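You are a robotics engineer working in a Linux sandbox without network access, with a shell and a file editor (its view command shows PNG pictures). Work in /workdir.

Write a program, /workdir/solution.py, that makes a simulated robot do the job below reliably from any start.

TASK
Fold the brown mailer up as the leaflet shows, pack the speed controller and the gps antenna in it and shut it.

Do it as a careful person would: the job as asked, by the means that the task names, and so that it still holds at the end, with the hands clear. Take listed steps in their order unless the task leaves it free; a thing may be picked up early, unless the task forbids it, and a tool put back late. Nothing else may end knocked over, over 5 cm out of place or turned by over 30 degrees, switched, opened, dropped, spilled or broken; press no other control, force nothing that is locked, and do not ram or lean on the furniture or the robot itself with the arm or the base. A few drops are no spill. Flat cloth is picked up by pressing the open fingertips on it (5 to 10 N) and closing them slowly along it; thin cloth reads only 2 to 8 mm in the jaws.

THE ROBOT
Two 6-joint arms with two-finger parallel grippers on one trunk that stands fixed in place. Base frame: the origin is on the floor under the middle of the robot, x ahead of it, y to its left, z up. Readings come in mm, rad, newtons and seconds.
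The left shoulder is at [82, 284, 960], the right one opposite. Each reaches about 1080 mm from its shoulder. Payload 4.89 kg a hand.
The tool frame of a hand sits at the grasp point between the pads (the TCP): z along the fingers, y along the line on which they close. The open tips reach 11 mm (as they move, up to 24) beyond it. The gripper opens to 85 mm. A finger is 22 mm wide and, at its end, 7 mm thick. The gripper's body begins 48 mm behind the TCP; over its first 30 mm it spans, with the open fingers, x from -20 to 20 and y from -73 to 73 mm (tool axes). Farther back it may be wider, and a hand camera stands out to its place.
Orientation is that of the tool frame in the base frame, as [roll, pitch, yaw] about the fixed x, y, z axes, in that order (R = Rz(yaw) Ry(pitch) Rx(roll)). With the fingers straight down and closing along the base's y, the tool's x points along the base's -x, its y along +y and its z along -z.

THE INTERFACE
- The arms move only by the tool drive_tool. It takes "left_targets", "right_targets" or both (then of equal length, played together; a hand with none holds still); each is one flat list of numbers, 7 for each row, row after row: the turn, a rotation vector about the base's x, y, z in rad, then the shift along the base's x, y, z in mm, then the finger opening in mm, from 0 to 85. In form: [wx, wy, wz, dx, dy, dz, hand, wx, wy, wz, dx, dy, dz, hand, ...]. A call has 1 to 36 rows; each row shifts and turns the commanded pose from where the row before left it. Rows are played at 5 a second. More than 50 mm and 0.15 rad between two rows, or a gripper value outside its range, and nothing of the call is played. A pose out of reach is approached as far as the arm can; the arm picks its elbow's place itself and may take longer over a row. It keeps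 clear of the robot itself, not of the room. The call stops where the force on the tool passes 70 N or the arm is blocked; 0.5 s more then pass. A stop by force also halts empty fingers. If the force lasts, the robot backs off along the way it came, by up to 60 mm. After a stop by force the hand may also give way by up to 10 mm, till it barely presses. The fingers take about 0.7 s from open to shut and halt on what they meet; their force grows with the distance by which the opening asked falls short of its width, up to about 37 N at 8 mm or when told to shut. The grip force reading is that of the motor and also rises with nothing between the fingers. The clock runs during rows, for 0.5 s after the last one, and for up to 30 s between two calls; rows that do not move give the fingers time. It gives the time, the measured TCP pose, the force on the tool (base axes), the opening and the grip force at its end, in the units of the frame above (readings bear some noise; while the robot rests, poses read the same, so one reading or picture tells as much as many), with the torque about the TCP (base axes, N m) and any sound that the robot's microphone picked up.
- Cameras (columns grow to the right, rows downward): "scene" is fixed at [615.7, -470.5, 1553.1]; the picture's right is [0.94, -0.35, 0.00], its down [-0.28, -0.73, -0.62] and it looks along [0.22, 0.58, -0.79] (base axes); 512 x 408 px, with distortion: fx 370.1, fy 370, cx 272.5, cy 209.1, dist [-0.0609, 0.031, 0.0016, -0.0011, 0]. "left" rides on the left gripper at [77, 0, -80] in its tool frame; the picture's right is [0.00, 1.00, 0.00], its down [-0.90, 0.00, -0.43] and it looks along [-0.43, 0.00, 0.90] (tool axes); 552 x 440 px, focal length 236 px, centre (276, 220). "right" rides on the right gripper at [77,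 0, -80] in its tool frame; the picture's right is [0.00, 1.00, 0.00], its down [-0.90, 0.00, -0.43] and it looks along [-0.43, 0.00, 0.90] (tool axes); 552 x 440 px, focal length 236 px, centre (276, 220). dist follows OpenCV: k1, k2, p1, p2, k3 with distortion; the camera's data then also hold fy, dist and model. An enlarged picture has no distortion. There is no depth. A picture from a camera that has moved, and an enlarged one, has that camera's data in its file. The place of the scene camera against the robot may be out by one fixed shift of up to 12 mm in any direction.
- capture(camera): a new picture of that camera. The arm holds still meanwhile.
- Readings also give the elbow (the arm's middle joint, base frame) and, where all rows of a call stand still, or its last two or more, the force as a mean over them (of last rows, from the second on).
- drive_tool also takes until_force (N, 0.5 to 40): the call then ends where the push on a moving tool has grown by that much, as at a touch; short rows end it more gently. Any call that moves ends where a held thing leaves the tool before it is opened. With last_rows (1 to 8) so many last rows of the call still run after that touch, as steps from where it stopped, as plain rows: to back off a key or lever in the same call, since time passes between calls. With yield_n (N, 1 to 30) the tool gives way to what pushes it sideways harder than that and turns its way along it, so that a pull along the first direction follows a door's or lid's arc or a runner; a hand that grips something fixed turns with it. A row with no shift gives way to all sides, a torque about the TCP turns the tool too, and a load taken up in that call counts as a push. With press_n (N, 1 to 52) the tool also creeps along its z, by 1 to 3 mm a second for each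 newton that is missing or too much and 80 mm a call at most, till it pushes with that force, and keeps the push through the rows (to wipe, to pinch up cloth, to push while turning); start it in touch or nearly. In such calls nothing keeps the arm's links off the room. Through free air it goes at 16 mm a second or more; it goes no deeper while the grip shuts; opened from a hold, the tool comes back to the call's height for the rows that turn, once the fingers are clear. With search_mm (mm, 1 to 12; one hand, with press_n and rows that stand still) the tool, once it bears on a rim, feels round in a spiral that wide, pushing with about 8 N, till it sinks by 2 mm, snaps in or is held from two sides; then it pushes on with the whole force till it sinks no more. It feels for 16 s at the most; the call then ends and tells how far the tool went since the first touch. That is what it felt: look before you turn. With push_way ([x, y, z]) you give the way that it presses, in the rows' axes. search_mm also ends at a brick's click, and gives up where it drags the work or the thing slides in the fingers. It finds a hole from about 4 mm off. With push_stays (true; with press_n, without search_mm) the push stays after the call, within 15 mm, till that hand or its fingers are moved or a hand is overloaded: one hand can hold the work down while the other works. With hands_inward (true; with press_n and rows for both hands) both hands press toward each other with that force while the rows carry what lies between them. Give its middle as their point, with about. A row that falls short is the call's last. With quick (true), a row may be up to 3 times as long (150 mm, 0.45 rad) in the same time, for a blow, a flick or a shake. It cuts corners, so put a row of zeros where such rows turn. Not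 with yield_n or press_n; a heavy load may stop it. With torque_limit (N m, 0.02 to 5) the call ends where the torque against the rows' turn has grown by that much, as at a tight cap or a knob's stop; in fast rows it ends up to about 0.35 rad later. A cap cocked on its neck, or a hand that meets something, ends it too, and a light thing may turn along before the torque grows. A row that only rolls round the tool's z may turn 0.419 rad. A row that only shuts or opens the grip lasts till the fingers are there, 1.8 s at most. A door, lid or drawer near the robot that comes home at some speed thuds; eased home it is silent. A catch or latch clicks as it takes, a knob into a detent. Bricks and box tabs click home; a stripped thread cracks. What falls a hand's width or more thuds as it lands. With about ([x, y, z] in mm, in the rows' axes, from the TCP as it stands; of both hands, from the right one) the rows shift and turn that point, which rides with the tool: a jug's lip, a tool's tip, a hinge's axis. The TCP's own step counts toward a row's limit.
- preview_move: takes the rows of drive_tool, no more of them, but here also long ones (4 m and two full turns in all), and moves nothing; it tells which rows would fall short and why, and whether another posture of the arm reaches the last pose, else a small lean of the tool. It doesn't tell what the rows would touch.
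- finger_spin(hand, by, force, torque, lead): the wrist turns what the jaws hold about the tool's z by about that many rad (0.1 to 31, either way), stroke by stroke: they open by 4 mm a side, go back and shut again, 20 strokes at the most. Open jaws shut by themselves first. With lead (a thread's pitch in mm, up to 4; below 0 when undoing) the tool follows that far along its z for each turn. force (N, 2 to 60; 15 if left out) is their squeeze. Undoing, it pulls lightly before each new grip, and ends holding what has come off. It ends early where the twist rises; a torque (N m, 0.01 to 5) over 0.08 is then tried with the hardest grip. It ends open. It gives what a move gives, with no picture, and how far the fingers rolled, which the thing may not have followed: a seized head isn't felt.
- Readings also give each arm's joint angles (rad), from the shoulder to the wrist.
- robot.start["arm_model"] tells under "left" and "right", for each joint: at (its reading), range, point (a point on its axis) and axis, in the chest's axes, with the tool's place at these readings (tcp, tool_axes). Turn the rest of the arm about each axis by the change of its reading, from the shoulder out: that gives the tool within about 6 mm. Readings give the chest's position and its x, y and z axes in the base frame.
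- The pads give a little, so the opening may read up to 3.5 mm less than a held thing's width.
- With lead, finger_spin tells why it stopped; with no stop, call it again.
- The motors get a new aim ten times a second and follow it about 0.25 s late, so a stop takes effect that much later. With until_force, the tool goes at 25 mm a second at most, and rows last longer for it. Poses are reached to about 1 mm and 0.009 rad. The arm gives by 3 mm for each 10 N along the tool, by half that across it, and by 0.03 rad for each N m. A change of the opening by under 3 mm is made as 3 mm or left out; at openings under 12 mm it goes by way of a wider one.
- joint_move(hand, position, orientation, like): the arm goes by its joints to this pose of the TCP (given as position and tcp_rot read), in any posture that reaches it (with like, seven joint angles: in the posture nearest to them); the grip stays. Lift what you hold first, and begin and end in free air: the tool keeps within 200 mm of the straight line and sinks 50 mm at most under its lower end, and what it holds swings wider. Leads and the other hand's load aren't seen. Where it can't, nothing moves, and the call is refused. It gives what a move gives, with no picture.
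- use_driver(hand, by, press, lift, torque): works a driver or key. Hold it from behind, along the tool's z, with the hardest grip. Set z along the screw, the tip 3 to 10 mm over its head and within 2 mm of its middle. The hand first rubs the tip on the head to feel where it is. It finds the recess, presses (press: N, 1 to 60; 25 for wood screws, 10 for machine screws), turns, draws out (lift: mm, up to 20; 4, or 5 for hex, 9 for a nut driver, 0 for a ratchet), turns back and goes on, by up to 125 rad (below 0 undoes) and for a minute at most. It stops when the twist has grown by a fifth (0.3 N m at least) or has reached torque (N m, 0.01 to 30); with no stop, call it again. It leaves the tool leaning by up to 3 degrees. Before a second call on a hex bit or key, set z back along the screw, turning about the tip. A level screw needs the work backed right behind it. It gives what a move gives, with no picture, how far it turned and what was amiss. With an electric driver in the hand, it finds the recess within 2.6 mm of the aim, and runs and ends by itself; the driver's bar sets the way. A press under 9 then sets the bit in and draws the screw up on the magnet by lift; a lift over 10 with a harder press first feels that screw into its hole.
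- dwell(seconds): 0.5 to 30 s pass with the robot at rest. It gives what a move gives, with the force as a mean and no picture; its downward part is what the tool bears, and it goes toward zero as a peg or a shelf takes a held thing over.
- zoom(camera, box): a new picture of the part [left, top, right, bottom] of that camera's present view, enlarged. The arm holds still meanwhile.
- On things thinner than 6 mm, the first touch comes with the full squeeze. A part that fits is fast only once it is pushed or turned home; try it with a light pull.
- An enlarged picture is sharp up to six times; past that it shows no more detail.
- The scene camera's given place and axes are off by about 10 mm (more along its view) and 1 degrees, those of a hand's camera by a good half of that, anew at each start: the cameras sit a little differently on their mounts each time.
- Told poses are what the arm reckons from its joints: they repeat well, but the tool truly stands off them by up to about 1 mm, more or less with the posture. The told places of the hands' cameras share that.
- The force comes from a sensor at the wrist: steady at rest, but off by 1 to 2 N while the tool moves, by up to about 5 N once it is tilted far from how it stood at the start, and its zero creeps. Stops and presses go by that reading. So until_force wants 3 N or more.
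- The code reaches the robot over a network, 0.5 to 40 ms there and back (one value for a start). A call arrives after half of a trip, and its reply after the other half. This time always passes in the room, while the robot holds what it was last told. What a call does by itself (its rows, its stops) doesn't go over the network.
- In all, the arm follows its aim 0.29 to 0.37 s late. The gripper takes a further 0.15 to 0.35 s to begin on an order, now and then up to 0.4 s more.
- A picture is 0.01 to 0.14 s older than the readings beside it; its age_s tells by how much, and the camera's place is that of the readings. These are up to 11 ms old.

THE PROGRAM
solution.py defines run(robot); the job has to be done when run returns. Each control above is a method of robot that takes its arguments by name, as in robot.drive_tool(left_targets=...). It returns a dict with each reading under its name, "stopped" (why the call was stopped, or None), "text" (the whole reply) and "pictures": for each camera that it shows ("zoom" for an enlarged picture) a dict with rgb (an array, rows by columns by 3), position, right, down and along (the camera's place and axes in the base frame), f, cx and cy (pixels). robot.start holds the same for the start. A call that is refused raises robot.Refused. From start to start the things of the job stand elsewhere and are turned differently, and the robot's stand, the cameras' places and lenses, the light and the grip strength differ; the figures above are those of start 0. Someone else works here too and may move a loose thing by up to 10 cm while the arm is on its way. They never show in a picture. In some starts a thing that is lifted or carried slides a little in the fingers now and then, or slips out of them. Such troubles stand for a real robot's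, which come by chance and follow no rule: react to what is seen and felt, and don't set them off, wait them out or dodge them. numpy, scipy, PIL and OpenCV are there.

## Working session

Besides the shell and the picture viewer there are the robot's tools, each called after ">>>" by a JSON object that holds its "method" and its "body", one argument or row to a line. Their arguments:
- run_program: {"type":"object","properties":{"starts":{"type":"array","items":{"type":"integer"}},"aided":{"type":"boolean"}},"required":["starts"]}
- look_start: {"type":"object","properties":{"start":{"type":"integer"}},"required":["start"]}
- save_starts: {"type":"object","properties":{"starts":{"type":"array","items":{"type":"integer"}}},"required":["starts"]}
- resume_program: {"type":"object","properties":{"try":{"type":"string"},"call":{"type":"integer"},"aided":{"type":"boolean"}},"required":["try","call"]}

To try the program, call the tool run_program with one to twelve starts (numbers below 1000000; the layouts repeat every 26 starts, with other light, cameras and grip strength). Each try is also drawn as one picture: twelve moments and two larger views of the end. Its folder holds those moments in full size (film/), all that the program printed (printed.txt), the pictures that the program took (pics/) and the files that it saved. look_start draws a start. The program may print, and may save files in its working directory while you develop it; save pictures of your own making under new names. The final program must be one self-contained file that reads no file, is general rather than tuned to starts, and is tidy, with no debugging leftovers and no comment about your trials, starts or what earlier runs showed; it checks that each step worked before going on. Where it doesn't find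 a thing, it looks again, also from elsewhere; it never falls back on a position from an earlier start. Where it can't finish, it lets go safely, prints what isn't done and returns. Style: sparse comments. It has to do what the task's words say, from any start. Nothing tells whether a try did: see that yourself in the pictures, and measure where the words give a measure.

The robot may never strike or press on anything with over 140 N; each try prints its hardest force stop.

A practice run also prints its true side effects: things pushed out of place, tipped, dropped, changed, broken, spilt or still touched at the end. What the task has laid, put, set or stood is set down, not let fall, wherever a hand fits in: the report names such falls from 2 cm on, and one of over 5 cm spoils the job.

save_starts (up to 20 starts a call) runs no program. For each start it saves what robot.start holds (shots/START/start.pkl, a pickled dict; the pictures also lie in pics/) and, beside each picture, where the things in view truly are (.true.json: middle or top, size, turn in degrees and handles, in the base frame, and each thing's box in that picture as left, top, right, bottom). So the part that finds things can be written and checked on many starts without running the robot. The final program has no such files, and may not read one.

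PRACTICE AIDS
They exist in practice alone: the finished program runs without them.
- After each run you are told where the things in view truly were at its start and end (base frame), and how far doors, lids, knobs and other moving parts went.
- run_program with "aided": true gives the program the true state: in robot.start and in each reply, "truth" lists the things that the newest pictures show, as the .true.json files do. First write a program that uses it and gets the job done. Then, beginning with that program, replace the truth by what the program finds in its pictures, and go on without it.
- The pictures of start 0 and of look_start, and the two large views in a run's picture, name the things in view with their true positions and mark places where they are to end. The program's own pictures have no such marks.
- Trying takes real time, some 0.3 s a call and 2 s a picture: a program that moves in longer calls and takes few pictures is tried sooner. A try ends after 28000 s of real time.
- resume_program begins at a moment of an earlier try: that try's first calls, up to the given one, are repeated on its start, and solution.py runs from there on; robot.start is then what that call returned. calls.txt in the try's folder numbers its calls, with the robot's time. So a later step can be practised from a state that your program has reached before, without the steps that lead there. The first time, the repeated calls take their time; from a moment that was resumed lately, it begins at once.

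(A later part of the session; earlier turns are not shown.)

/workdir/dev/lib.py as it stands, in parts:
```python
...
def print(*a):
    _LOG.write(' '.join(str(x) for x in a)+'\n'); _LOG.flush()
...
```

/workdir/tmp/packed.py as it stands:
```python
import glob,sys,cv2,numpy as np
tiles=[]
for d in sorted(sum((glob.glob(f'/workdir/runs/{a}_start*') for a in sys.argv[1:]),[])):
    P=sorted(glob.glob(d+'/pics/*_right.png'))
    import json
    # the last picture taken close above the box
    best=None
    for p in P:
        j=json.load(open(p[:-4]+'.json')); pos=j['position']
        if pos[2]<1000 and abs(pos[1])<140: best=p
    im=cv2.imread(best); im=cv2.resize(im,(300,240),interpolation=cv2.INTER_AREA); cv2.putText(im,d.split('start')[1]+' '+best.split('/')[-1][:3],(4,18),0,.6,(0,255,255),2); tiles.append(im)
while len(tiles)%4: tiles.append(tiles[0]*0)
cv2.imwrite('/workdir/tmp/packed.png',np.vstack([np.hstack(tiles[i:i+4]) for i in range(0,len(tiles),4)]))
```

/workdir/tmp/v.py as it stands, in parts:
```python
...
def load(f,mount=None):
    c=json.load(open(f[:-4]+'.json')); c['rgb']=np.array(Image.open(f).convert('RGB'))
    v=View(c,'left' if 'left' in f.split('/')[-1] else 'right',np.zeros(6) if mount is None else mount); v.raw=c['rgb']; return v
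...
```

```bash
cd /workdir && sed -n 800,1170p solution.py
```

```text
                self.items[name] = self.find_item(name)

    # ---- laying the blank at the table's edge

    def drag(self, goal):
        """One stroke of two pressing fingertips toward the goal."""
        start, rest = self.mailer, wrap(goal.yaw - self.mailer.yaw)
        turn = np.clip(1.25 * rest, -60, 60)
        target = goal.middle if abs(turn) < 60 else vec(self.edge + 115, -60, TABLE)
        shift = 1.08 * (target - start.middle)
        count = int(max(abs(turn) / 4, norm(shift) / 8, 4))
        way = [start.moved(*shift[:2] * min(1, 1.6 * t), turn * max(0, 1.25 * t - 0.25))
               for t in np.linspace(0, 1, count + 1)]
        options = {}
        for hand, s in HANDS.items():
            axes = [rot(Z, m.yaw - start.yaw - turn / 2) @ rot(X, -25 * s) @ rot(Y, -15) @ rot(Z, 90 * s) @ DOWN
                    for m in way]
            options[hand] = []
            for point in PRESS_POINTS:
                track = np.array([carry(m.frame, point) for m in way])
                poses = [(p + 13 * Z - tip_length(0) * a[:, 2], a, 0) for p, a in zip(track, axes)]
                inside = np.abs(track[:, 0] - self.edge - 160).max() < 140
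                if inside and all(in_reach(hand, shifted(pose, 90 * Z)) for pose in poses):
                    options[hand].append((track, poses))
        pairs = [(norm(a[0] - b[0]) + (a - b)[:, 1].min(), dict(left=left, right=right))
                 for a, left in options['left'] for b, right in options['right'] if (a - b)[:, 1].min() > 140]
        if not pairs:
            raise Failed('there is no place to press on the mailer')
        ways = max(pairs, key=lambda pair: pair[0])[1]
        self.arms.travel({hand: [shifted(way[0], (0, 0, 90)), way[0]] for hand, way in ways.items()})
        self.arms.press(HANDS, 10)
        sunk = {hand: (self.arms.aim[hand][0] - way[0][0]) * Z for hand, way in ways.items()}
        self.arms.drive({hand: [shifted(pose, sunk[hand]) for pose in way[1:]] for hand, way in ways.items()},
                        press_n=10, push_way=[0, 0, -1])
        self.arms.drive({hand: [shifted(self.arms.aim[hand], (0, 0, 90))] for hand in HANDS})

    def lay_at_edge(self):
        goal = Mailer(self.edge + 58.5, WORK_Y, -90)
        for _ in range(12):
            self.clear_way()
            crease = carry(self.mailer.frame, FRONT - 42 * X)
            if (abs(crease[0] - self.edge - 6) < 7 and abs(wrap(self.mailer.yaw + 90)) < 5
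                    and abs(self.mailer.y - WORK_Y) < 30):
                return
            self.drag(goal)
            self.find_blank()
        raise Failed('the blank could not be laid at the edge')

    # ---- folding

    def take_hold(self, hand, panel, pose):
        self.held = (hand, panel, pose)

    def bring(self, folds=(), middle=None, yaw=None, lift=0, hop=0):
        """Leads the held panel so that the mailer comes to this place and these folds."""
        hand, panel, pose = self.held
        start = self.mailer
        shift = vec(0, 0, 0) if middle is None else vec(*middle, TABLE) - start.middle
        turn = 0 if yaw is None else yaw - start.yaw
        change = {name: angle - start.folds.get(name, 0) for name, angle in dict(folds).items()}
        count = int(max(norm(shift) / 15, abs(turn) / 6, *(abs(c) / 5 for c in change.values()), 1))
        way = []
        for t in np.arange(1, count + 1) / count:
            self.mailer = start.moved(*t * shift[:2], t * turn).folded(
                {name: start.folds.get(name, 0) + t * c for name, c in change.items()})
            way.append(shifted(place(self.mailer.panel[panel], pose), (0, 0, t * lift + hop * sin(180 * t))))
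        self.arms.drive({hand: way})

    def follow(self, loose):
        """Sees how the creases stand, and how far a pinched front wall has slid in the fingers."""
        hand, panel, pose = self.held
        seen = self.observe([HAND_ON[-HANDS[hand]]], loose)
        if panel == 'front':
            slid = relative(self.mailer.frame, seen.frame)[0][0]
            self.take_hold(hand, panel, shifted(pose, (-slid, 0, 0)))
            self.mailer = self.mailer.moved(*slid * self.mailer.frame[1][:2, 0], 0)
        return seen.folds

    def work_place(self, y):
        return min(self.edge + 140, max(self.edge + 70, 745)), y

    def raise_front(self):
        """Scoops the front wall up over the table's edge, and by it turns the lid toward the robot."""
        arms = self.arms
        for _ in range(3):
            self.lay_at_edge()
            frame, path = self.mailer.frame, scoop_path()
            hold = place(frame, tips(vec(-40, 20, 12), -90, 25, 170))
            self.rest('left')
            arms.travel({'right': [place(frame, shifted(path[0], 60 * Z))]})
            arms.travel({'left': [shifted(hold, (0, 0, 80)), hold]})
            arms.press(['left'], 15, push_stays=True)
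            seen, agreement = refine([self.capture('right')], self.mailer)
            caught = agreement > 0.3 and norm(seen.middle - self.mailer.middle) < 8
            if caught:
                arms.move('right', path, frame, step=20)
                caught = 1.5 < arms.grip('right', 0) < 7
            arms.move('left', [shifted(hold, (0, 20, 90))])
            self.rest('left')
            if caught:
                break
            arms.grip('right', 20)
            arms.withdraw('right', 100)
            self.find_blank()
        else:
            raise Failed('the front wall could not be gripped')
        self.mailer = Mailer(self.mailer.x, self.mailer.y, wrap(self.mailer.yaw), {'front': 35})
        self.take_hold('right', 'front', front_pinch())
        self.bring({'front': 90}, lift=1)
        self.bring(middle=(self.edge + 100, -60), yaw=45, lift=1)
        self.bring(middle=self.work_place(-20), yaw=90, lift=0.5)
        self.follow({'front': 3})

    def raise_back(self):
        """With the back wall pinned down, rolls the bottom over their crease till it keeps a set."""
        arms = self.arms
        for _ in range(3):
            frame = self.mailer.frame
            hold = [tips(vec(*p), 210, 58, 65) for p in ((74, 129, 110), (62, 102, 40), (62, 102, 16))]
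            arms.travel({'left': [place(frame, hold[0])]})
            arms.move('left', hold[1:], frame)
            arms.press(['left'], 15, push_stays=True)
            self.bring({'bottom': 93, 'back': 93, 'front': -3})
            self.bring({'bottom': 125, 'back': 125})
            self.bring({'bottom': 75, 'back': 75, 'front': 15})
            arms.move('left', [tips(vec(*p), 210, 58, 65) for p in ((66, 111, 30), (170, 140, 50), (280, 160, 110))],
                      frame)
            self.bring({'bottom': 0, 'back': 52, 'front': 90})
            self.bring({'front': 118}, lift=0.5)
            self.bring({'front': 85}, lift=0.5)
            folds = self.follow({'front': 3, 'back': 15, 'lid': 6})
            self.mailer = self.mailer.folded({'back': folds['back']})
            if folds['back'] > 38:
                return
        raise Failed('the back wall does not stay up')

    def fold_ears(self, s):
        hand, folds = HAND_ON[s], self.mailer.folds
        ears = {('front ear', s): (-1, 90 - folds['front']), ('back ear', s): (1, 87 - folds['back'])}
        sticking_out = list(ears)
        for _ in range(3):
            for ear in sticking_out:
                wall, lean = ears[ear]
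                path = [place(self.mailer.frame, pose) for pose in ear_path(s, wall, max(lean, 0))]
                self.arms.travel({hand: path[:1]})
                self.arms.drive({hand: path[1:]}, step=25)
                self.mailer = self.mailer.folded({ear: 85})
            folds = self.follow({**dict.fromkeys(ears, 0), 'front': 3, 'back': 5, 'lid': 5})
            sticking_out = [ear for ear in ears if folds[ear] < 60]
            if not sticking_out:
                return self.rest(hand)
        raise Failed('the ears do not stay in')

    def roll_side(self, s):
        arms, hand = self.arms, HAND_ON[s]
        clicks, path = arms.clicks, raise_path(s)
        arms.travel({hand: [place(self.mailer.panel['bottom'], path[0])]})
        arms.move(hand, path[1:], self.mailer.panel['bottom'], step=25)
        if s > 0:
            self.bring({'bottom': 88.5, 'back': 88.5, 'front': 88}, lift=-3)
        frame, (over, squeeze) = self.mailer.panel['bottom'], roll_paths(s)
        arms.move(hand, over, frame, step=15)
        arms.move(hand, squeeze, frame)
        for gap in (10.5, 10, 11, 10.5, 9.5, 11.5):
            # With the jaws barely shut, the pad's friction draws the tab down into its slot.
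            arms.move(hand, [at_wall(s, 85 - gap, 27, gap)] * 4, frame)
            arms.move(hand, [at_wall(s, 85 - gap, 17, gap)], frame, step=1.5)
            arms.grip(hand, 6)
            if arms.clicks > clicks:
                break
            arms.grip(hand, 18)
            arms.move(hand, [at_wall(s, 70, 27, 18)], frame)
        else:
            raise Failed('a side wall does not lock')
        self.mailer = self.mailer.folded({'back': 90, 'front': 89, ('front ear', s): 90, ('back ear', s): 90,
                                          ('outer', s): 90, ('top', s): 81, ('inner', s): 99})

    def fold_left_side(self):
        self.fold_ears(1)
        self.bring({'bottom': 85, 'back': 85, 'lid': 0})
        # The back crease slips outward as the back wall meets the table.
        self.mailer = self.mailer.moved(*5 * self.mailer.frame[1][:2, 1], 0).folded(
            {'bottom': 82.3, 'back': 82.3, 'front': 87.7})
        self.bring(lift=-3)
        self.roll_side(1)

    def change_hands(self):
        arms = self.arms
        if not 7 < arms.grip('left', 0) < 14:
            raise Failed('the finished side wall could not be gripped')
        self.take_hold('left', 'bottom', at_wall(1, 80, 18))
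        arms.grip('right', 16)
        arms.withdraw('right', 60)
        self.rest('right')

    def fold_right_side(self):
        self.change_hands()
        self.bring({'bottom': 0}, (max(self.edge + 40, 660), 0), hop=3)
        self.fold_ears(-1)
        self.bring({'bottom': 90}, self.work_place(30), lift=-2, hop=3)
        self.roll_side(-1)
        self.arms.grip('right', 24)
        self.arms.withdraw('right', 80)
        self.rest('right')
        self.bring({'bottom': 0}, (max(self.edge + 10, 660), 0), hop=3)
        self.arms.grip('left', 26)
        self.arms.move('left', [at_wall(1, 67, 85, 26, -12), at_wall(1, 150, 150, 26)], self.mailer.frame)
        self.held = None
        self.press_tabs_home()

    def press_tabs_home(self):
        arms = self.arms
        self.mailer = self.observe(HANDS, {'lid': 6})
        for hand, s in HANDS.items():
            way = [place(self.mailer.frame, tips(vec(s * x, -26, z), 90)) for x, z in ((190, 150), (76, 95), (76, 70))]
            arms.travel({hand: way})
            arms.press([hand], 13)
            arms.move(hand, way[1::-1])

    # ---- packing and shutting

    def lies_in_slot(self, name, item):
        (x, y, _), axes = relative(self.mailer.frame, item)
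        if name == 'gps antenna':
            return abs(x) < 41 and abs(y) < 18
        return abs(x) + 40 * abs(axes[0, 0]) < 44 and abs(y) + 19 * abs(axes[0, 0]) < 8

    def beside_box(self, name, grasp, out, height):
        s = SLOTS[name][0]
        return place(self.mailer.frame, place((vec(s * out, -25, height), rot(Z, 90 + s * out / 12)), grasp))

    def true_grasp(self, name, grasp):
        """The grasp as the camera shows it, in case the item has slid in the fingers."""
        hand = ITEMS[name][0]
        item = place(self.arms.measured(hand), relative(grasp, ORIGIN))
        seen = find_items(self.capture(hand), item[0][2]).get(name)
        slid = relative(item, seen)[0][0] if seen else 0
        return shifted(grasp, -slid * X) if 5 < abs(slid) < 25 else grasp

    def lay_in(self, name, grasp):
        arms, (hand, width), (s, y) = self.arms, ITEMS[name], SLOTS[name]
        # Tilted, the item leaves room between the outer finger and the side wall.
        slot = swung((vec(s * 36, y, CARD), rot(Z, 90)), vec(s * (36 - width / 2), y, CARD), -s * Y, 13)
        for _ in range(3):
            if norm(arms.aim[hand][0] - self.mailer.middle) < 170:
                arms.move(hand, [shifted(arms.aim[hand], (TABLE + 100 - arms.aim[hand][0][2]) * Z)])
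                arms.travel({hand: [self.beside_box(name, grasp, 160, 75)]})
            arms.travel({hand: [self.beside_box(name, grasp, 236, 20)]})
            if not self.holds(name):
                return
            self.mailer = self.observe([HAND_ON[-s]], {'lid': 6})
            self.rest(HAND_ON[-s])
            grasp = self.true_grasp(name, grasp)
            pose = place(self.mailer.frame, place(slot, grasp))
            arms.travel({hand: [self.beside_box(name, grasp, 160, 20), self.beside_box(name, grasp, 150, 72),
                                shifted(pose, 68 * Z)]})
            if not self.holds(name) or self.set_down(name, pose, 7):
                return
        raise Failed(f'the {name} does not go into the mailer')

    def pack_item(self, name):
        arms, hand = self.arms, ITEMS[name][0]
        for _ in range(6):
            arms.travel({h: [self.aside(h)] for h in HANDS})
            self.lay_in(name, self.pick(name))
            arms.move(hand, [opened(shifted(arms.aim[hand], 20 * Z), 85)])
            item = find_items(self.capture(hand), TABLE + CARD).get(name)
            arms.travel({hand: [self.beside_box(name, tips(110 * Z, -90, width=85), 230, 70)]})
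            if item and self.lies_in_slot(name, item):
                return
            self.items[name] = item or self.mailer.frame
            self.items[name] = self.find_item(name)
            if self.lies_in_slot(name, self.items[name]):
                return
        raise Failed(f'the {name} could not be laid in the mailer')

    def pack(self):
        self.mailer = self.observe(HANDS, {'lid': 6})
        for name in ITEMS:
            self.pack_item(name)

    def sweep(self, holder, pinch, sweeper, path):
        """One hand pinches the card while the other runs along path."""
        arms, frame = self.arms, self.mailer.frame
        near = backed(pinch, 85)
        far = shifted(near, (70 * HANDS[holder], -20, 70))
        arms.travel({holder: [place(frame, far), place(frame, near)],
                     sweeper: [place(frame, shifted(path[0], 50 * Z))]})
        if not arms.move(holder, [pinch], frame, until_force=6) and 1.5 < arms.grip(holder, 0) < 7:
            arms.move(sweeper, path, frame, step=25)
        arms.grip(holder, pinch[2])
        arms.move(holder, [near, far], frame)

    def fold_flaps(self):
        flaps = [('tuck', 55, ('left', tips(vec(55, 51.5, 108), 90, 45, 0, 30), 'right', tuck_path()))]
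        flaps += [(('wing', s), 85, (HAND_ON[-s], tips(vec(-45 * s, -51.5, 35), -90 * s, width=22),
                                     HAND_ON[s], wing_path(s))) for s in (1, -1)]
        self.mailer = self.observe(HANDS, LID_CREASES)
        for name, angle, hands in flaps:
            for _ in range(3):
                self.sweep(*hands)
                self.mailer = self.mailer.folded({name: angle})
                self.mailer = self.observe(HANDS, LID_CREASES)
                if self.mailer.folds[name] > angle - 14:
                    break
            else:
                raise Failed('a flap of the lid does not stay folded')

    def press_lid(self):
        """Presses the lid's front edge down. Tells whether it went down level."""
        arms, level = self.arms, place(self.mailer.frame, tips(on_lid(91, 87), -90))
        arms.travel({'right': [shifted(level, 90 * Z), shifted(level, 35 * Z)]})
        arms.move('right', [level], until_force=12)
        short = arms.measured('right')[0][2] - level[0][2]
        arms.move('right', [shifted(level, 120 * Z)])
        return short < 5

    def shut(self):
        arms, frame, path = self.arms, self.mailer.frame, shut_path()
        hold = [tips(vec(x, -5, z), 90, 35, 0) for x, z in ((140, 180), (86, 100), (86, 70))]
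        arms.travel({'left': [place(frame, hold[0])]})
        arms.move('left', hold[1:], frame)
        arms.press(['left'], 12, push_stays=True)
        arms.travel({'right': [place(frame, path[0])]})
        arms.move('right', path[1:], frame)
        arms.move('left', hold[1::-1], frame)
        self.mailer = self.mailer.folded({'lid': 89, 'tuck': 90, ('wing', 1): 90, ('wing', -1): 90})
        self.mailer = self.observe(HANDS, LID_CREASES)
        if self.mailer.folds['lid'] < 70 or not self.press_lid():
            raise Failed('the lid does not stay shut')

    def let_go(self):
        arms = self.arms
        for name, (hand, _) in ITEMS.items():
            arms.sync(hand)
            try:
                if self.holds(name):
                    arms.move(hand, [shifted(arms.aim[hand], -100 * Z)], until_force=4)
                arms.grip(hand, min(85, arms.width(hand) + 14))
                arms.withdraw(hand, 110)
            except (Failed, arms.robot.Refused) as trouble:
                print(f'The {hand} hand may not be clear: {trouble}.')

    def steps(self):
        return (('find the mailer', self.survey),
                ('fold the front wall', self.raise_front),
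                ('fold the back wall', self.raise_back),
                ('fold the first side', self.fold_left_side),
                ('fold the second side', self.fold_right_side),
                ('pack the items', self.pack),
                ('fold the flaps of the lid', self.fold_flaps),
                ('shut the lid', self.shut))


def run(robot):
    job = Job(robot)
    steps = job.steps()
    for done, (_, step) in enumerate(steps):
        try:
            step()
        except (Failed, robot.Refused) as trouble:
            print(f'Stopped: {trouble}. Not done:', ', '.join(name for name, _ in steps[done:]))
            job.let_go()
            return
    print('The mailer is packed and shut.')
```

```bash
cd /workdir && python3 tmp/packed.py 057 058 && ls runs/057_start1056 && sed -n 1,12p runs/057_start1056/calls.txt | cut -c1-260 && grep -ihoE "left the tool|thud[a-z]*|crack[a-z]*|slid[a-z]*|slip[a-z]*" runs/05[678]_start*/calls.txt | sort | uniq -c; cat runs/05[678]_start*/printed.txt | sort | uniq -c; cat tmp/ev.py
```

```text
calls.txt
film
film.png
pics
printed.txt
solution.py
1 3.3 s drive_tool
2 3.3 s capture
3 3.4 s capture
4 5.5 s drive_tool
5 10.7 s drive_tool
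6 10.8 s capture
7 13.7 s drive_tool
8 13.7 s capture
9 16.8 s drive_tool
10 16.8 s capture
11 20.7 s drive_tool
12 26.0 s drive_tool
     26 The mailer is packed and shut.
import glob,re,sys,numpy as np
for d in sorted(sum((glob.glob(f'/workdir/runs/{a}_start*') for a in sys.argv[1:]),[])):
    L=open(d+'/log.txt').read().split('\n'); pos={}; out=[]
    for l in L:
        m=re.match(r'\[(\d+)\] (?:\d+s )?(\w+)',l)
        if not m: continue
        fn=m[2]
        for k,v in re.findall(r' (spe|gps)\[([^\]]*)\]',l):
            v=np.array([float(x) for x in v.split(',')])
            if k in pos and fn in('pick','observe','find_item','capture','survey','drag','find_blank','rest','pack_item') and np.linalg.norm((v-pos[k])[:2])>12 : out.append(f'{k} jump{np.linalg.norm(v-pos[k]):.0f}@{fn}[{m[1]}]')
            if k in pos and v[2]<pos[k][2]-10 and fn not in('set_down',): out.append(f'{k} FELL{pos[k][2]-v[2]:.0f}@{fn}[{m[1]}]')
            pos[k]=v
        mm=re.search(r'M\((\S+) (\S+) (\S+) y(\S+)',l)
        if mm:
            v=np.array([float(x) for x in mm.groups()[:2]])
            if 'M' in pos and fn not in('drag','bring') and np.linalg.norm(v-pos['M'])>10: out.append(f'M{np.linalg.norm(v-pos["M"]):.0f}@{fn}[{m[1]}]')
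            pos['M']=v
        if 'thud' in l: out.append(f'thud[{m[1]}]')
    print(d.split('/')[-1],' '.join(out))
```

View /workdir/tmp/packed.png

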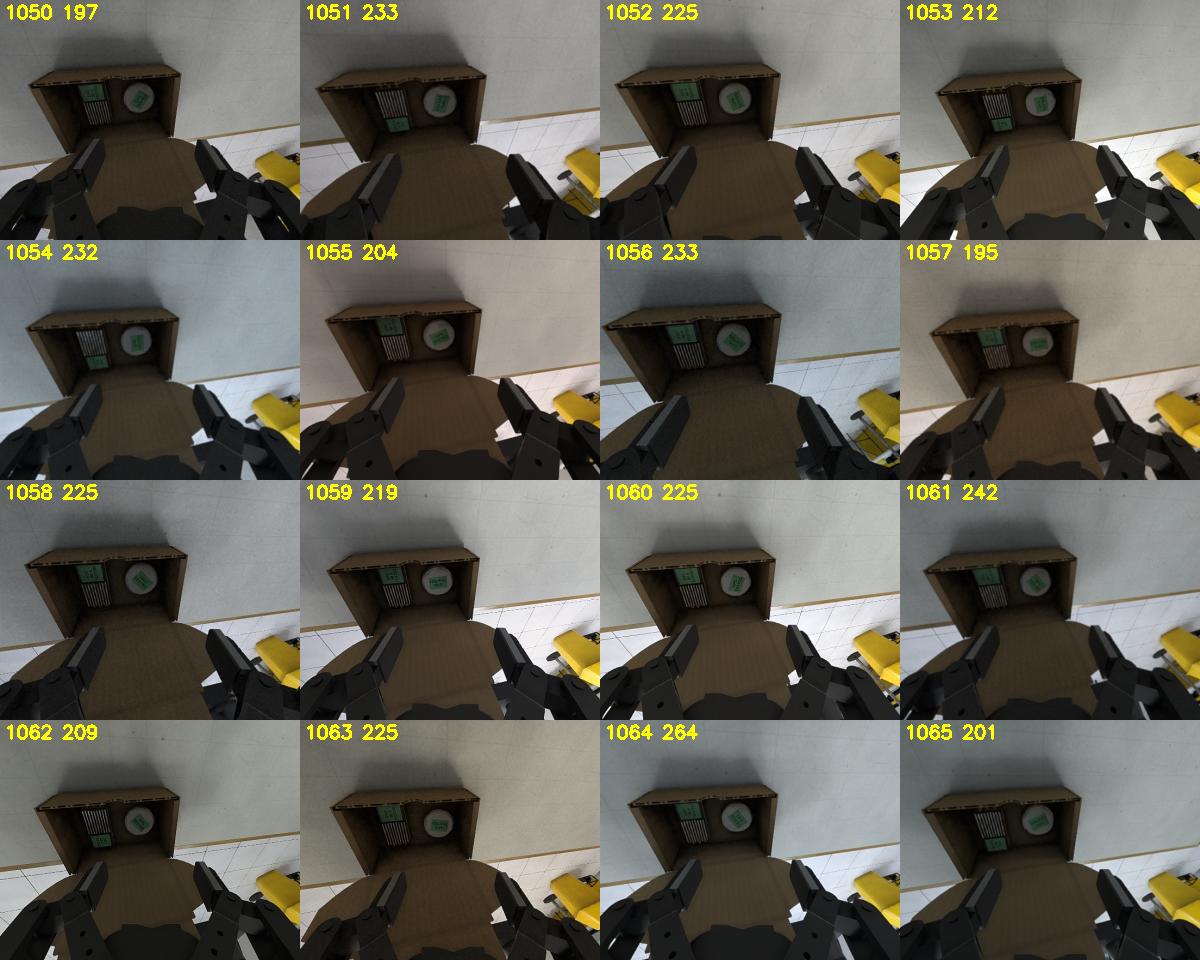

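View /workdir/runs/057_start1056/film.png

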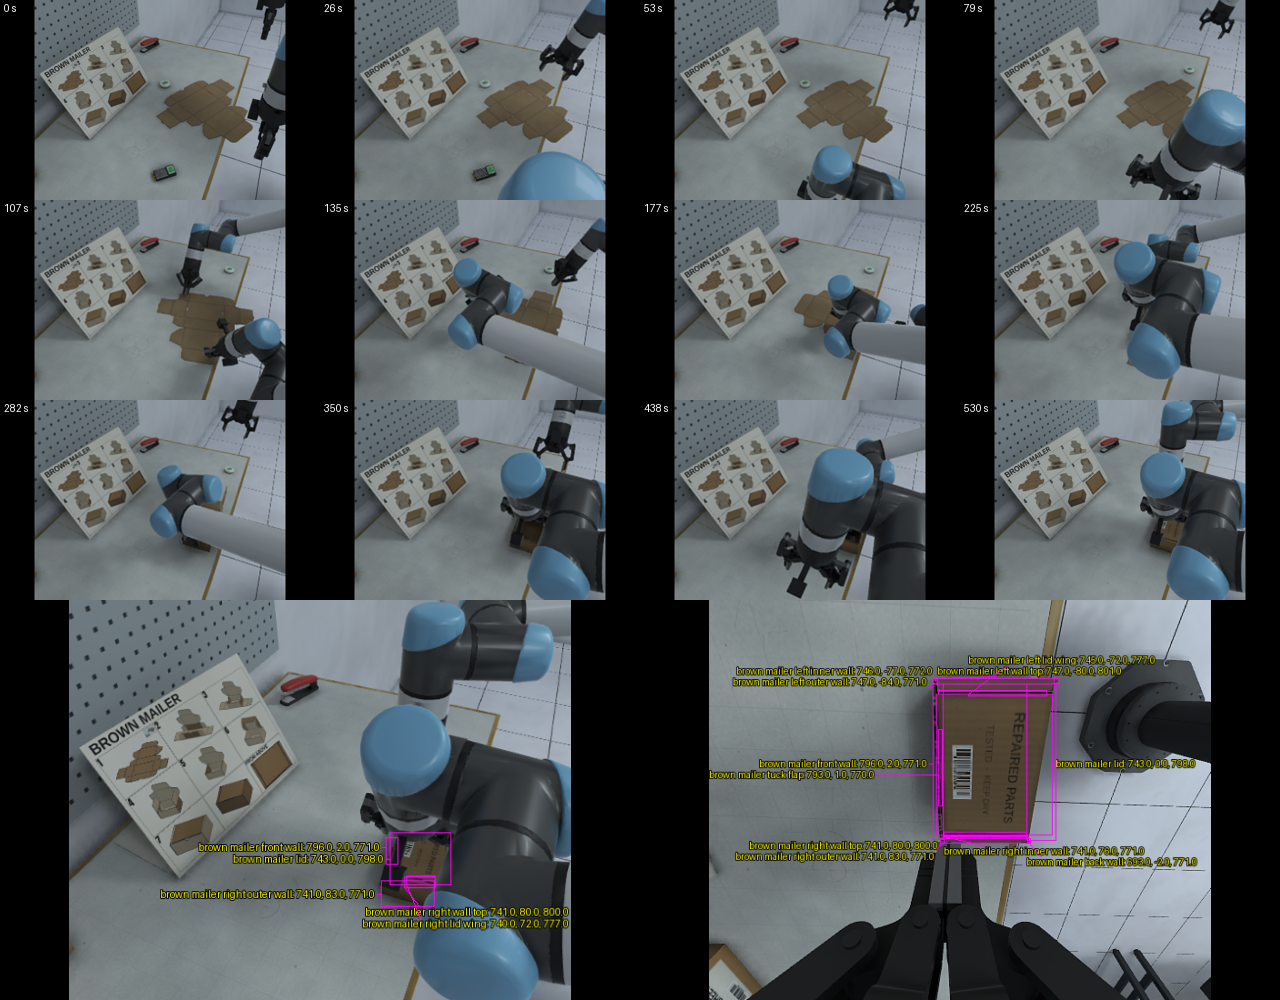

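```bash
cd /workdir && cat > tmp/picks.py <<'E'
import glob,sys,json,numpy as np
for d in sorted(sum((glob.glob(f'/workdir/runs/{a}_start*') for a in sys.argv[1:]),[])):
    out=[]
    for p in sorted(glob.glob(d+'/pics/*.json')):
        n=p.split('/')[-1]
        if n.startswith('000') or 'scene' in n or 'true' in n: continue
        j=json.load(open(p)); pos=np.array(j['position'])
        if pos[2]<975:
            out.append(f"{n[:3]}{n[4].upper()}({pos[0]:.0f},{pos[1]:.0f},{pos[2]:.0f})")
    print(d.split('start')[1],' '.join(out))
E
python3 tmp/picks.py 056 057 058
```

```text
1040 010L(670,182,948) 019R(671,182,948) 026L(862,333,921) 041R(726,-315,919) 078R(537,55,920) 188L(663,489,921) 198L(848,270,856) 205L(838,12,950) 209R(663,-421,919) 219R(863,-263,855) 225R(843,-8,951)
1041 010L(652,-18,949) 019R(653,-19,947) 026R(566,-382,918) 072R(441,54,917) 166L(713,283,920) 176L(817,274,856) 183L(808,13,950) 189R(562,-418,918) 199R(834,-262,855) 206R(812,-7,950)
1042 010L(596,-5,947) 019R(596,-5,948) 026R(698,-291,919) 056R(432,54,917) 164L(708,273,921) 174L(817,269,857) 180L(808,11,950) 185R(561,-420,919) 195R(831,-264,854) 201R(811,-8,950)
1043 010L(656,-135,950) 019R(656,-136,949) 026R(755,-316,919) 075R(428,45,918) 175L(664,400,921) 185L(814,270,857) 191L(805,12,950) 195R(560,-419,918) 205R(830,-260,854) 212R(809,-7,948)
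1044 010L(626,-146,949) 019R(626,-146,948) 026L(802,253,921) 041R(857,-314,914) 098R(540,56,920) 196L(659,341,921) 206L(846,272,856) 212L(838,15,950) 217R(660,-469,920) 226R(865,-260,855) 233R(844,-6,950)
1045 010L(637,-84,949) 019R(636,-85,948) 026R(683,-296,920) 055R(438,58,919) 158L(732,403,921) 168L(819,268,857) 175L(806,13,951) 180R(561,-421,919) 189R(829,-264,855) 196R(811,-8,950)
1046 010L(682,-31,949) 019R(681,-32,948) 026L(672,405,922) 041R(677,-289,919) 070R(435,52,919) 171L(557,340,920) 181L(816,268,857) 188L(809,12,951) 192R(561,-419,918) 202R(832,-263,854) 209R(814,-10,949)
1047 010L(675,-169,948) 019R(674,-167,948) 026L(752,192,921) 041R(595,-366,919) 070R(446,60,917) 165L(559,342,922) 176L(815,273,856) 182L(807,14,951) 187R(561,-438,919) 196R(835,-260,855) 203R(813,-5,950)
1048 010L(646,6,949) 019R(646,6,948) 026L(620,207,920) 041R(620,-318,918) 087R(442,52,917) 186L(561,339,920) 196L(815,272,857) 203L(810,14,950) 207R(564,-420,918) 217R(836,-261,854) 223R(812,-6,949)
1049 010L(673,-13,948) 019R(673,-12,949) 026L(654,273,921) 041R(706,-299,918) 079R(439,58,918) 185L(563,339,921) 195L(816,271,857) 201L(808,12,949) 206R(565,-420,919) 215R(836,-261,855) 222R(813,-7,950)
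1050 010L(644,-2,949) 019R(642,-1,947) 026R(590,-232,919) 063R(438,56,918) 160L(685,244,921) 170L(819,272,856) 176L(809,12,949) 181R(562,-420,918) 190R(836,-261,856) 197R(814,-8,948)
1051 010L(697,-172,945) 019R(696,-172,948) 026L(762,120,916) 041R(652,-370,918) 079R(543,57,919) 179L(664,340,918) 189L(848,271,852) 195L(838,12,946) 200R(663,-489,919) 208R(865,-263,874) 217R(668,-396,919) 227R(867,-262,855) 233R(846,-9,949)
1052 010L(643,22,949) 019R(643,22,947) 026L(860,305,920) 041R(787,-260,918) 089R(493,57,917) 188L(611,344,921) 198L(815,273,856) 205L(808,12,950) 209R(612,-420,920) 219R(835,-262,855) 225R(814,-6,950)
1053 010L(649,27,948) 019R(649,28,947) 026L(762,371,921) 041R(729,-315,918) 080R(434,51,919) 174L(561,339,921) 184L(820,269,856) 191L(808,12,951) 195R(561,-421,919) 205R(833,-262,855) 212R(814,-8,950)
1054 010L(618,-28,947) 019R(618,-28,948) 026L(750,351,921) 041R(743,-270,919) 097R(440,58,918) 195L(563,340,921) 205L(818,271,858) 211L(811,14,950) 215R(562,-420,918) 225R(836,-263,855) 232R(815,-6,948)
1055 010L(639,-56,948) 019R(638,-57,948) 026R(553,-362,918) 063R(442,52,918) 165L(611,279,922) 175L(819,272,858) 181L(812,13,953) 188R(563,-421,919) 198R(839,-262,855) 204R(816,-8,950)
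1056 010L(643,-149,950) 019R(643,-149,948) 026L(761,163,919) 041R(885,-255,882) 098R(540,62,918) 196L(659,338,921) 206L(850,272,856) 212L(840,13,950) 217R(661,-458,919) 226R(864,-262,855) 233R(845,-8,950)
1057 010L(609,-14,948) 019R(610,-13,948) 026R(704,-283,918) 055R(440,64,919) 158L(664,407,921) 168L(817,270,856) 174L(807,14,950) 179R(560,-419,918) 189R(834,-263,855) 195R(813,-8,950)
1058 010L(650,-55,949) 019R(650,-56,948) 026R(551,-369,918) 035R(550,-371,918) 038R(554,-426,918) 076R(437,55,918) 188L(589,414,922) 198L(816,269,857) 205L(807,13,956) 209R(562,-419,919) 219R(832,-261,855) 225R(812,-7,951)
1059 010L(683,52,948) 019R(682,54,948) 026R(673,-239,918) 034R(672,-238,919) 038R(740,-309,919) 076R(484,55,917) 182L(742,450,921) 192L(818,273,857) 198L(809,12,951) 203R(611,-419,919) 212R(836,-261,854) 219R(815,-6,950)
1060 010L(684,-50,949) 019R(685,-49,948) 026R(601,-350,918) 063R(487,56,918) 171L(866,275,922) 179L(818,269,877) 188L(838,276,921) 198L(817,271,857) 205L(807,12,951) 209R(612,-418,918) 219R(832,-261,853) 225R(812,-8,948)
1061 010L(666,-118,948) 019R(666,-118,948) 026L(794,110,921) 041R(610,-391,918) 078R(491,55,916) 188L(610,340,920) 197L(811,271,877) 206L(613,354,922) 215L(812,271,858) 222L(803,16,951) 226R(611,-418,919) 236R(830,-259,855) 242R(808,-6,948)
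1062 010L(666,-29,948) 019R(667,-29,949) 026R(661,-340,918) 064R(494,53,918) 171L(719,445,921) 181L(817,271,856) 188L(810,13,951) 192R(613,-422,919) 202R(838,-262,855) 209R(813,-8,950)
1063 010L(622,-77,948) 019R(623,-79,948) 026R(571,-312,919) 034R(570,-311,919) 038R(514,-352,918) 076R(444,61,918) 188L(818,471,921) 198L(817,272,857) 204L(809,15,950) 209R(562,-419,919) 218R(836,-260,854) 225R(808,-6,954)
1064 010L(635,135,949) 019R(636,133,948) 026L(579,454,921) 041R(769,-339,918) 087R(440,54,917) 181L(560,430,920) 189L(561,430,921) 192L(617,388,922) 202L(818,272,856) 208L(806,13,951) 213R(560,-420,918) 221R(831,-260,875) 228R(585,-366,919) 237R(831,-260,853) 241R(808,-13,929) 248R(639,-193,919) 257R(828,-265,853) 264R(811,-8,950)
1065 010L(626,24,948) 019R(626,23,948) 026R(632,-228,919) 055R(430,53,918) 163L(919,432,922) 173L(817,267,856) 180L(805,12,956) 184R(562,-419,918) 194R(831,-264,854) 201R(812,-8,949)
```

```bash
cd /workdir && cat > tmp/repick.py <<'E'
import glob,cv2,numpy as np
sel=[(1051,'200 208 217'),(1060,'171 179 188'),(1061,'188 197 206'),(1058,'026 035 038'),(1059,'026 034 038'),(1063,'026 034 038'),(1064,'181 189 192'),(1064,'213 221 228'),(1064,'237 241 248')]
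tiles=[]
for s,ns in sel:
    d=glob.glob(f'runs/05[678]_start{s}')[0]
    for n in ns.split():
        p=[q for q in glob.glob(f'{d}/pics/{n}_*.png')][0]
        im=cv2.resize(cv2.imread(p),(240,192),interpolation=cv2.INTER_AREA); cv2.putText(im,f'{s} {n}',(4,16),0,.55,(0,255,255),2); tiles.append(im)
while len(tiles)%6: tiles.append(tiles[0]*0)
cv2.imwrite('tmp/repick.png',np.vstack([np.hstack(tiles[i:i+6]) for i in range(0,len(tiles),6)]))
E
python3 tmp/repick.py
```

```text
(no output)
```

View /workdir/tmp/repick.png

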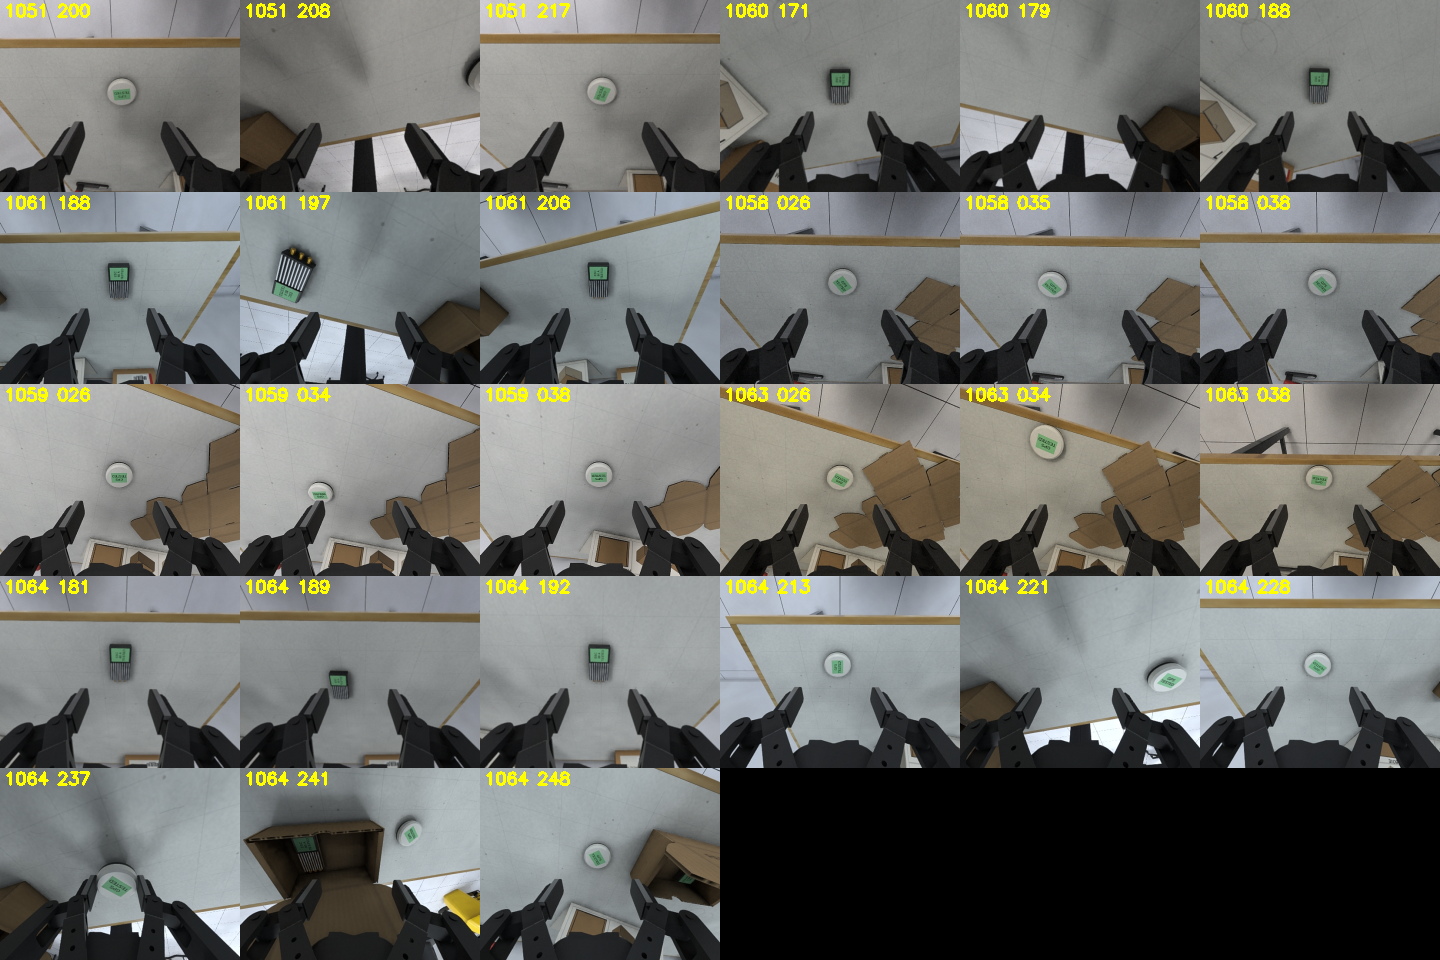

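```bash
cd /workdir && for d in runs/05[678]_start*; do cmp -s solution.py $d/solution.py || echo "differs: $d"; done; ls -d runs/05[678]_start* | wc -l; python3 -m py_compile solution.py && echo compiles; grep -nE "open\(|truth|pickle|imwrite|\.load\(" solution.py
```

```text
26
compiles
```

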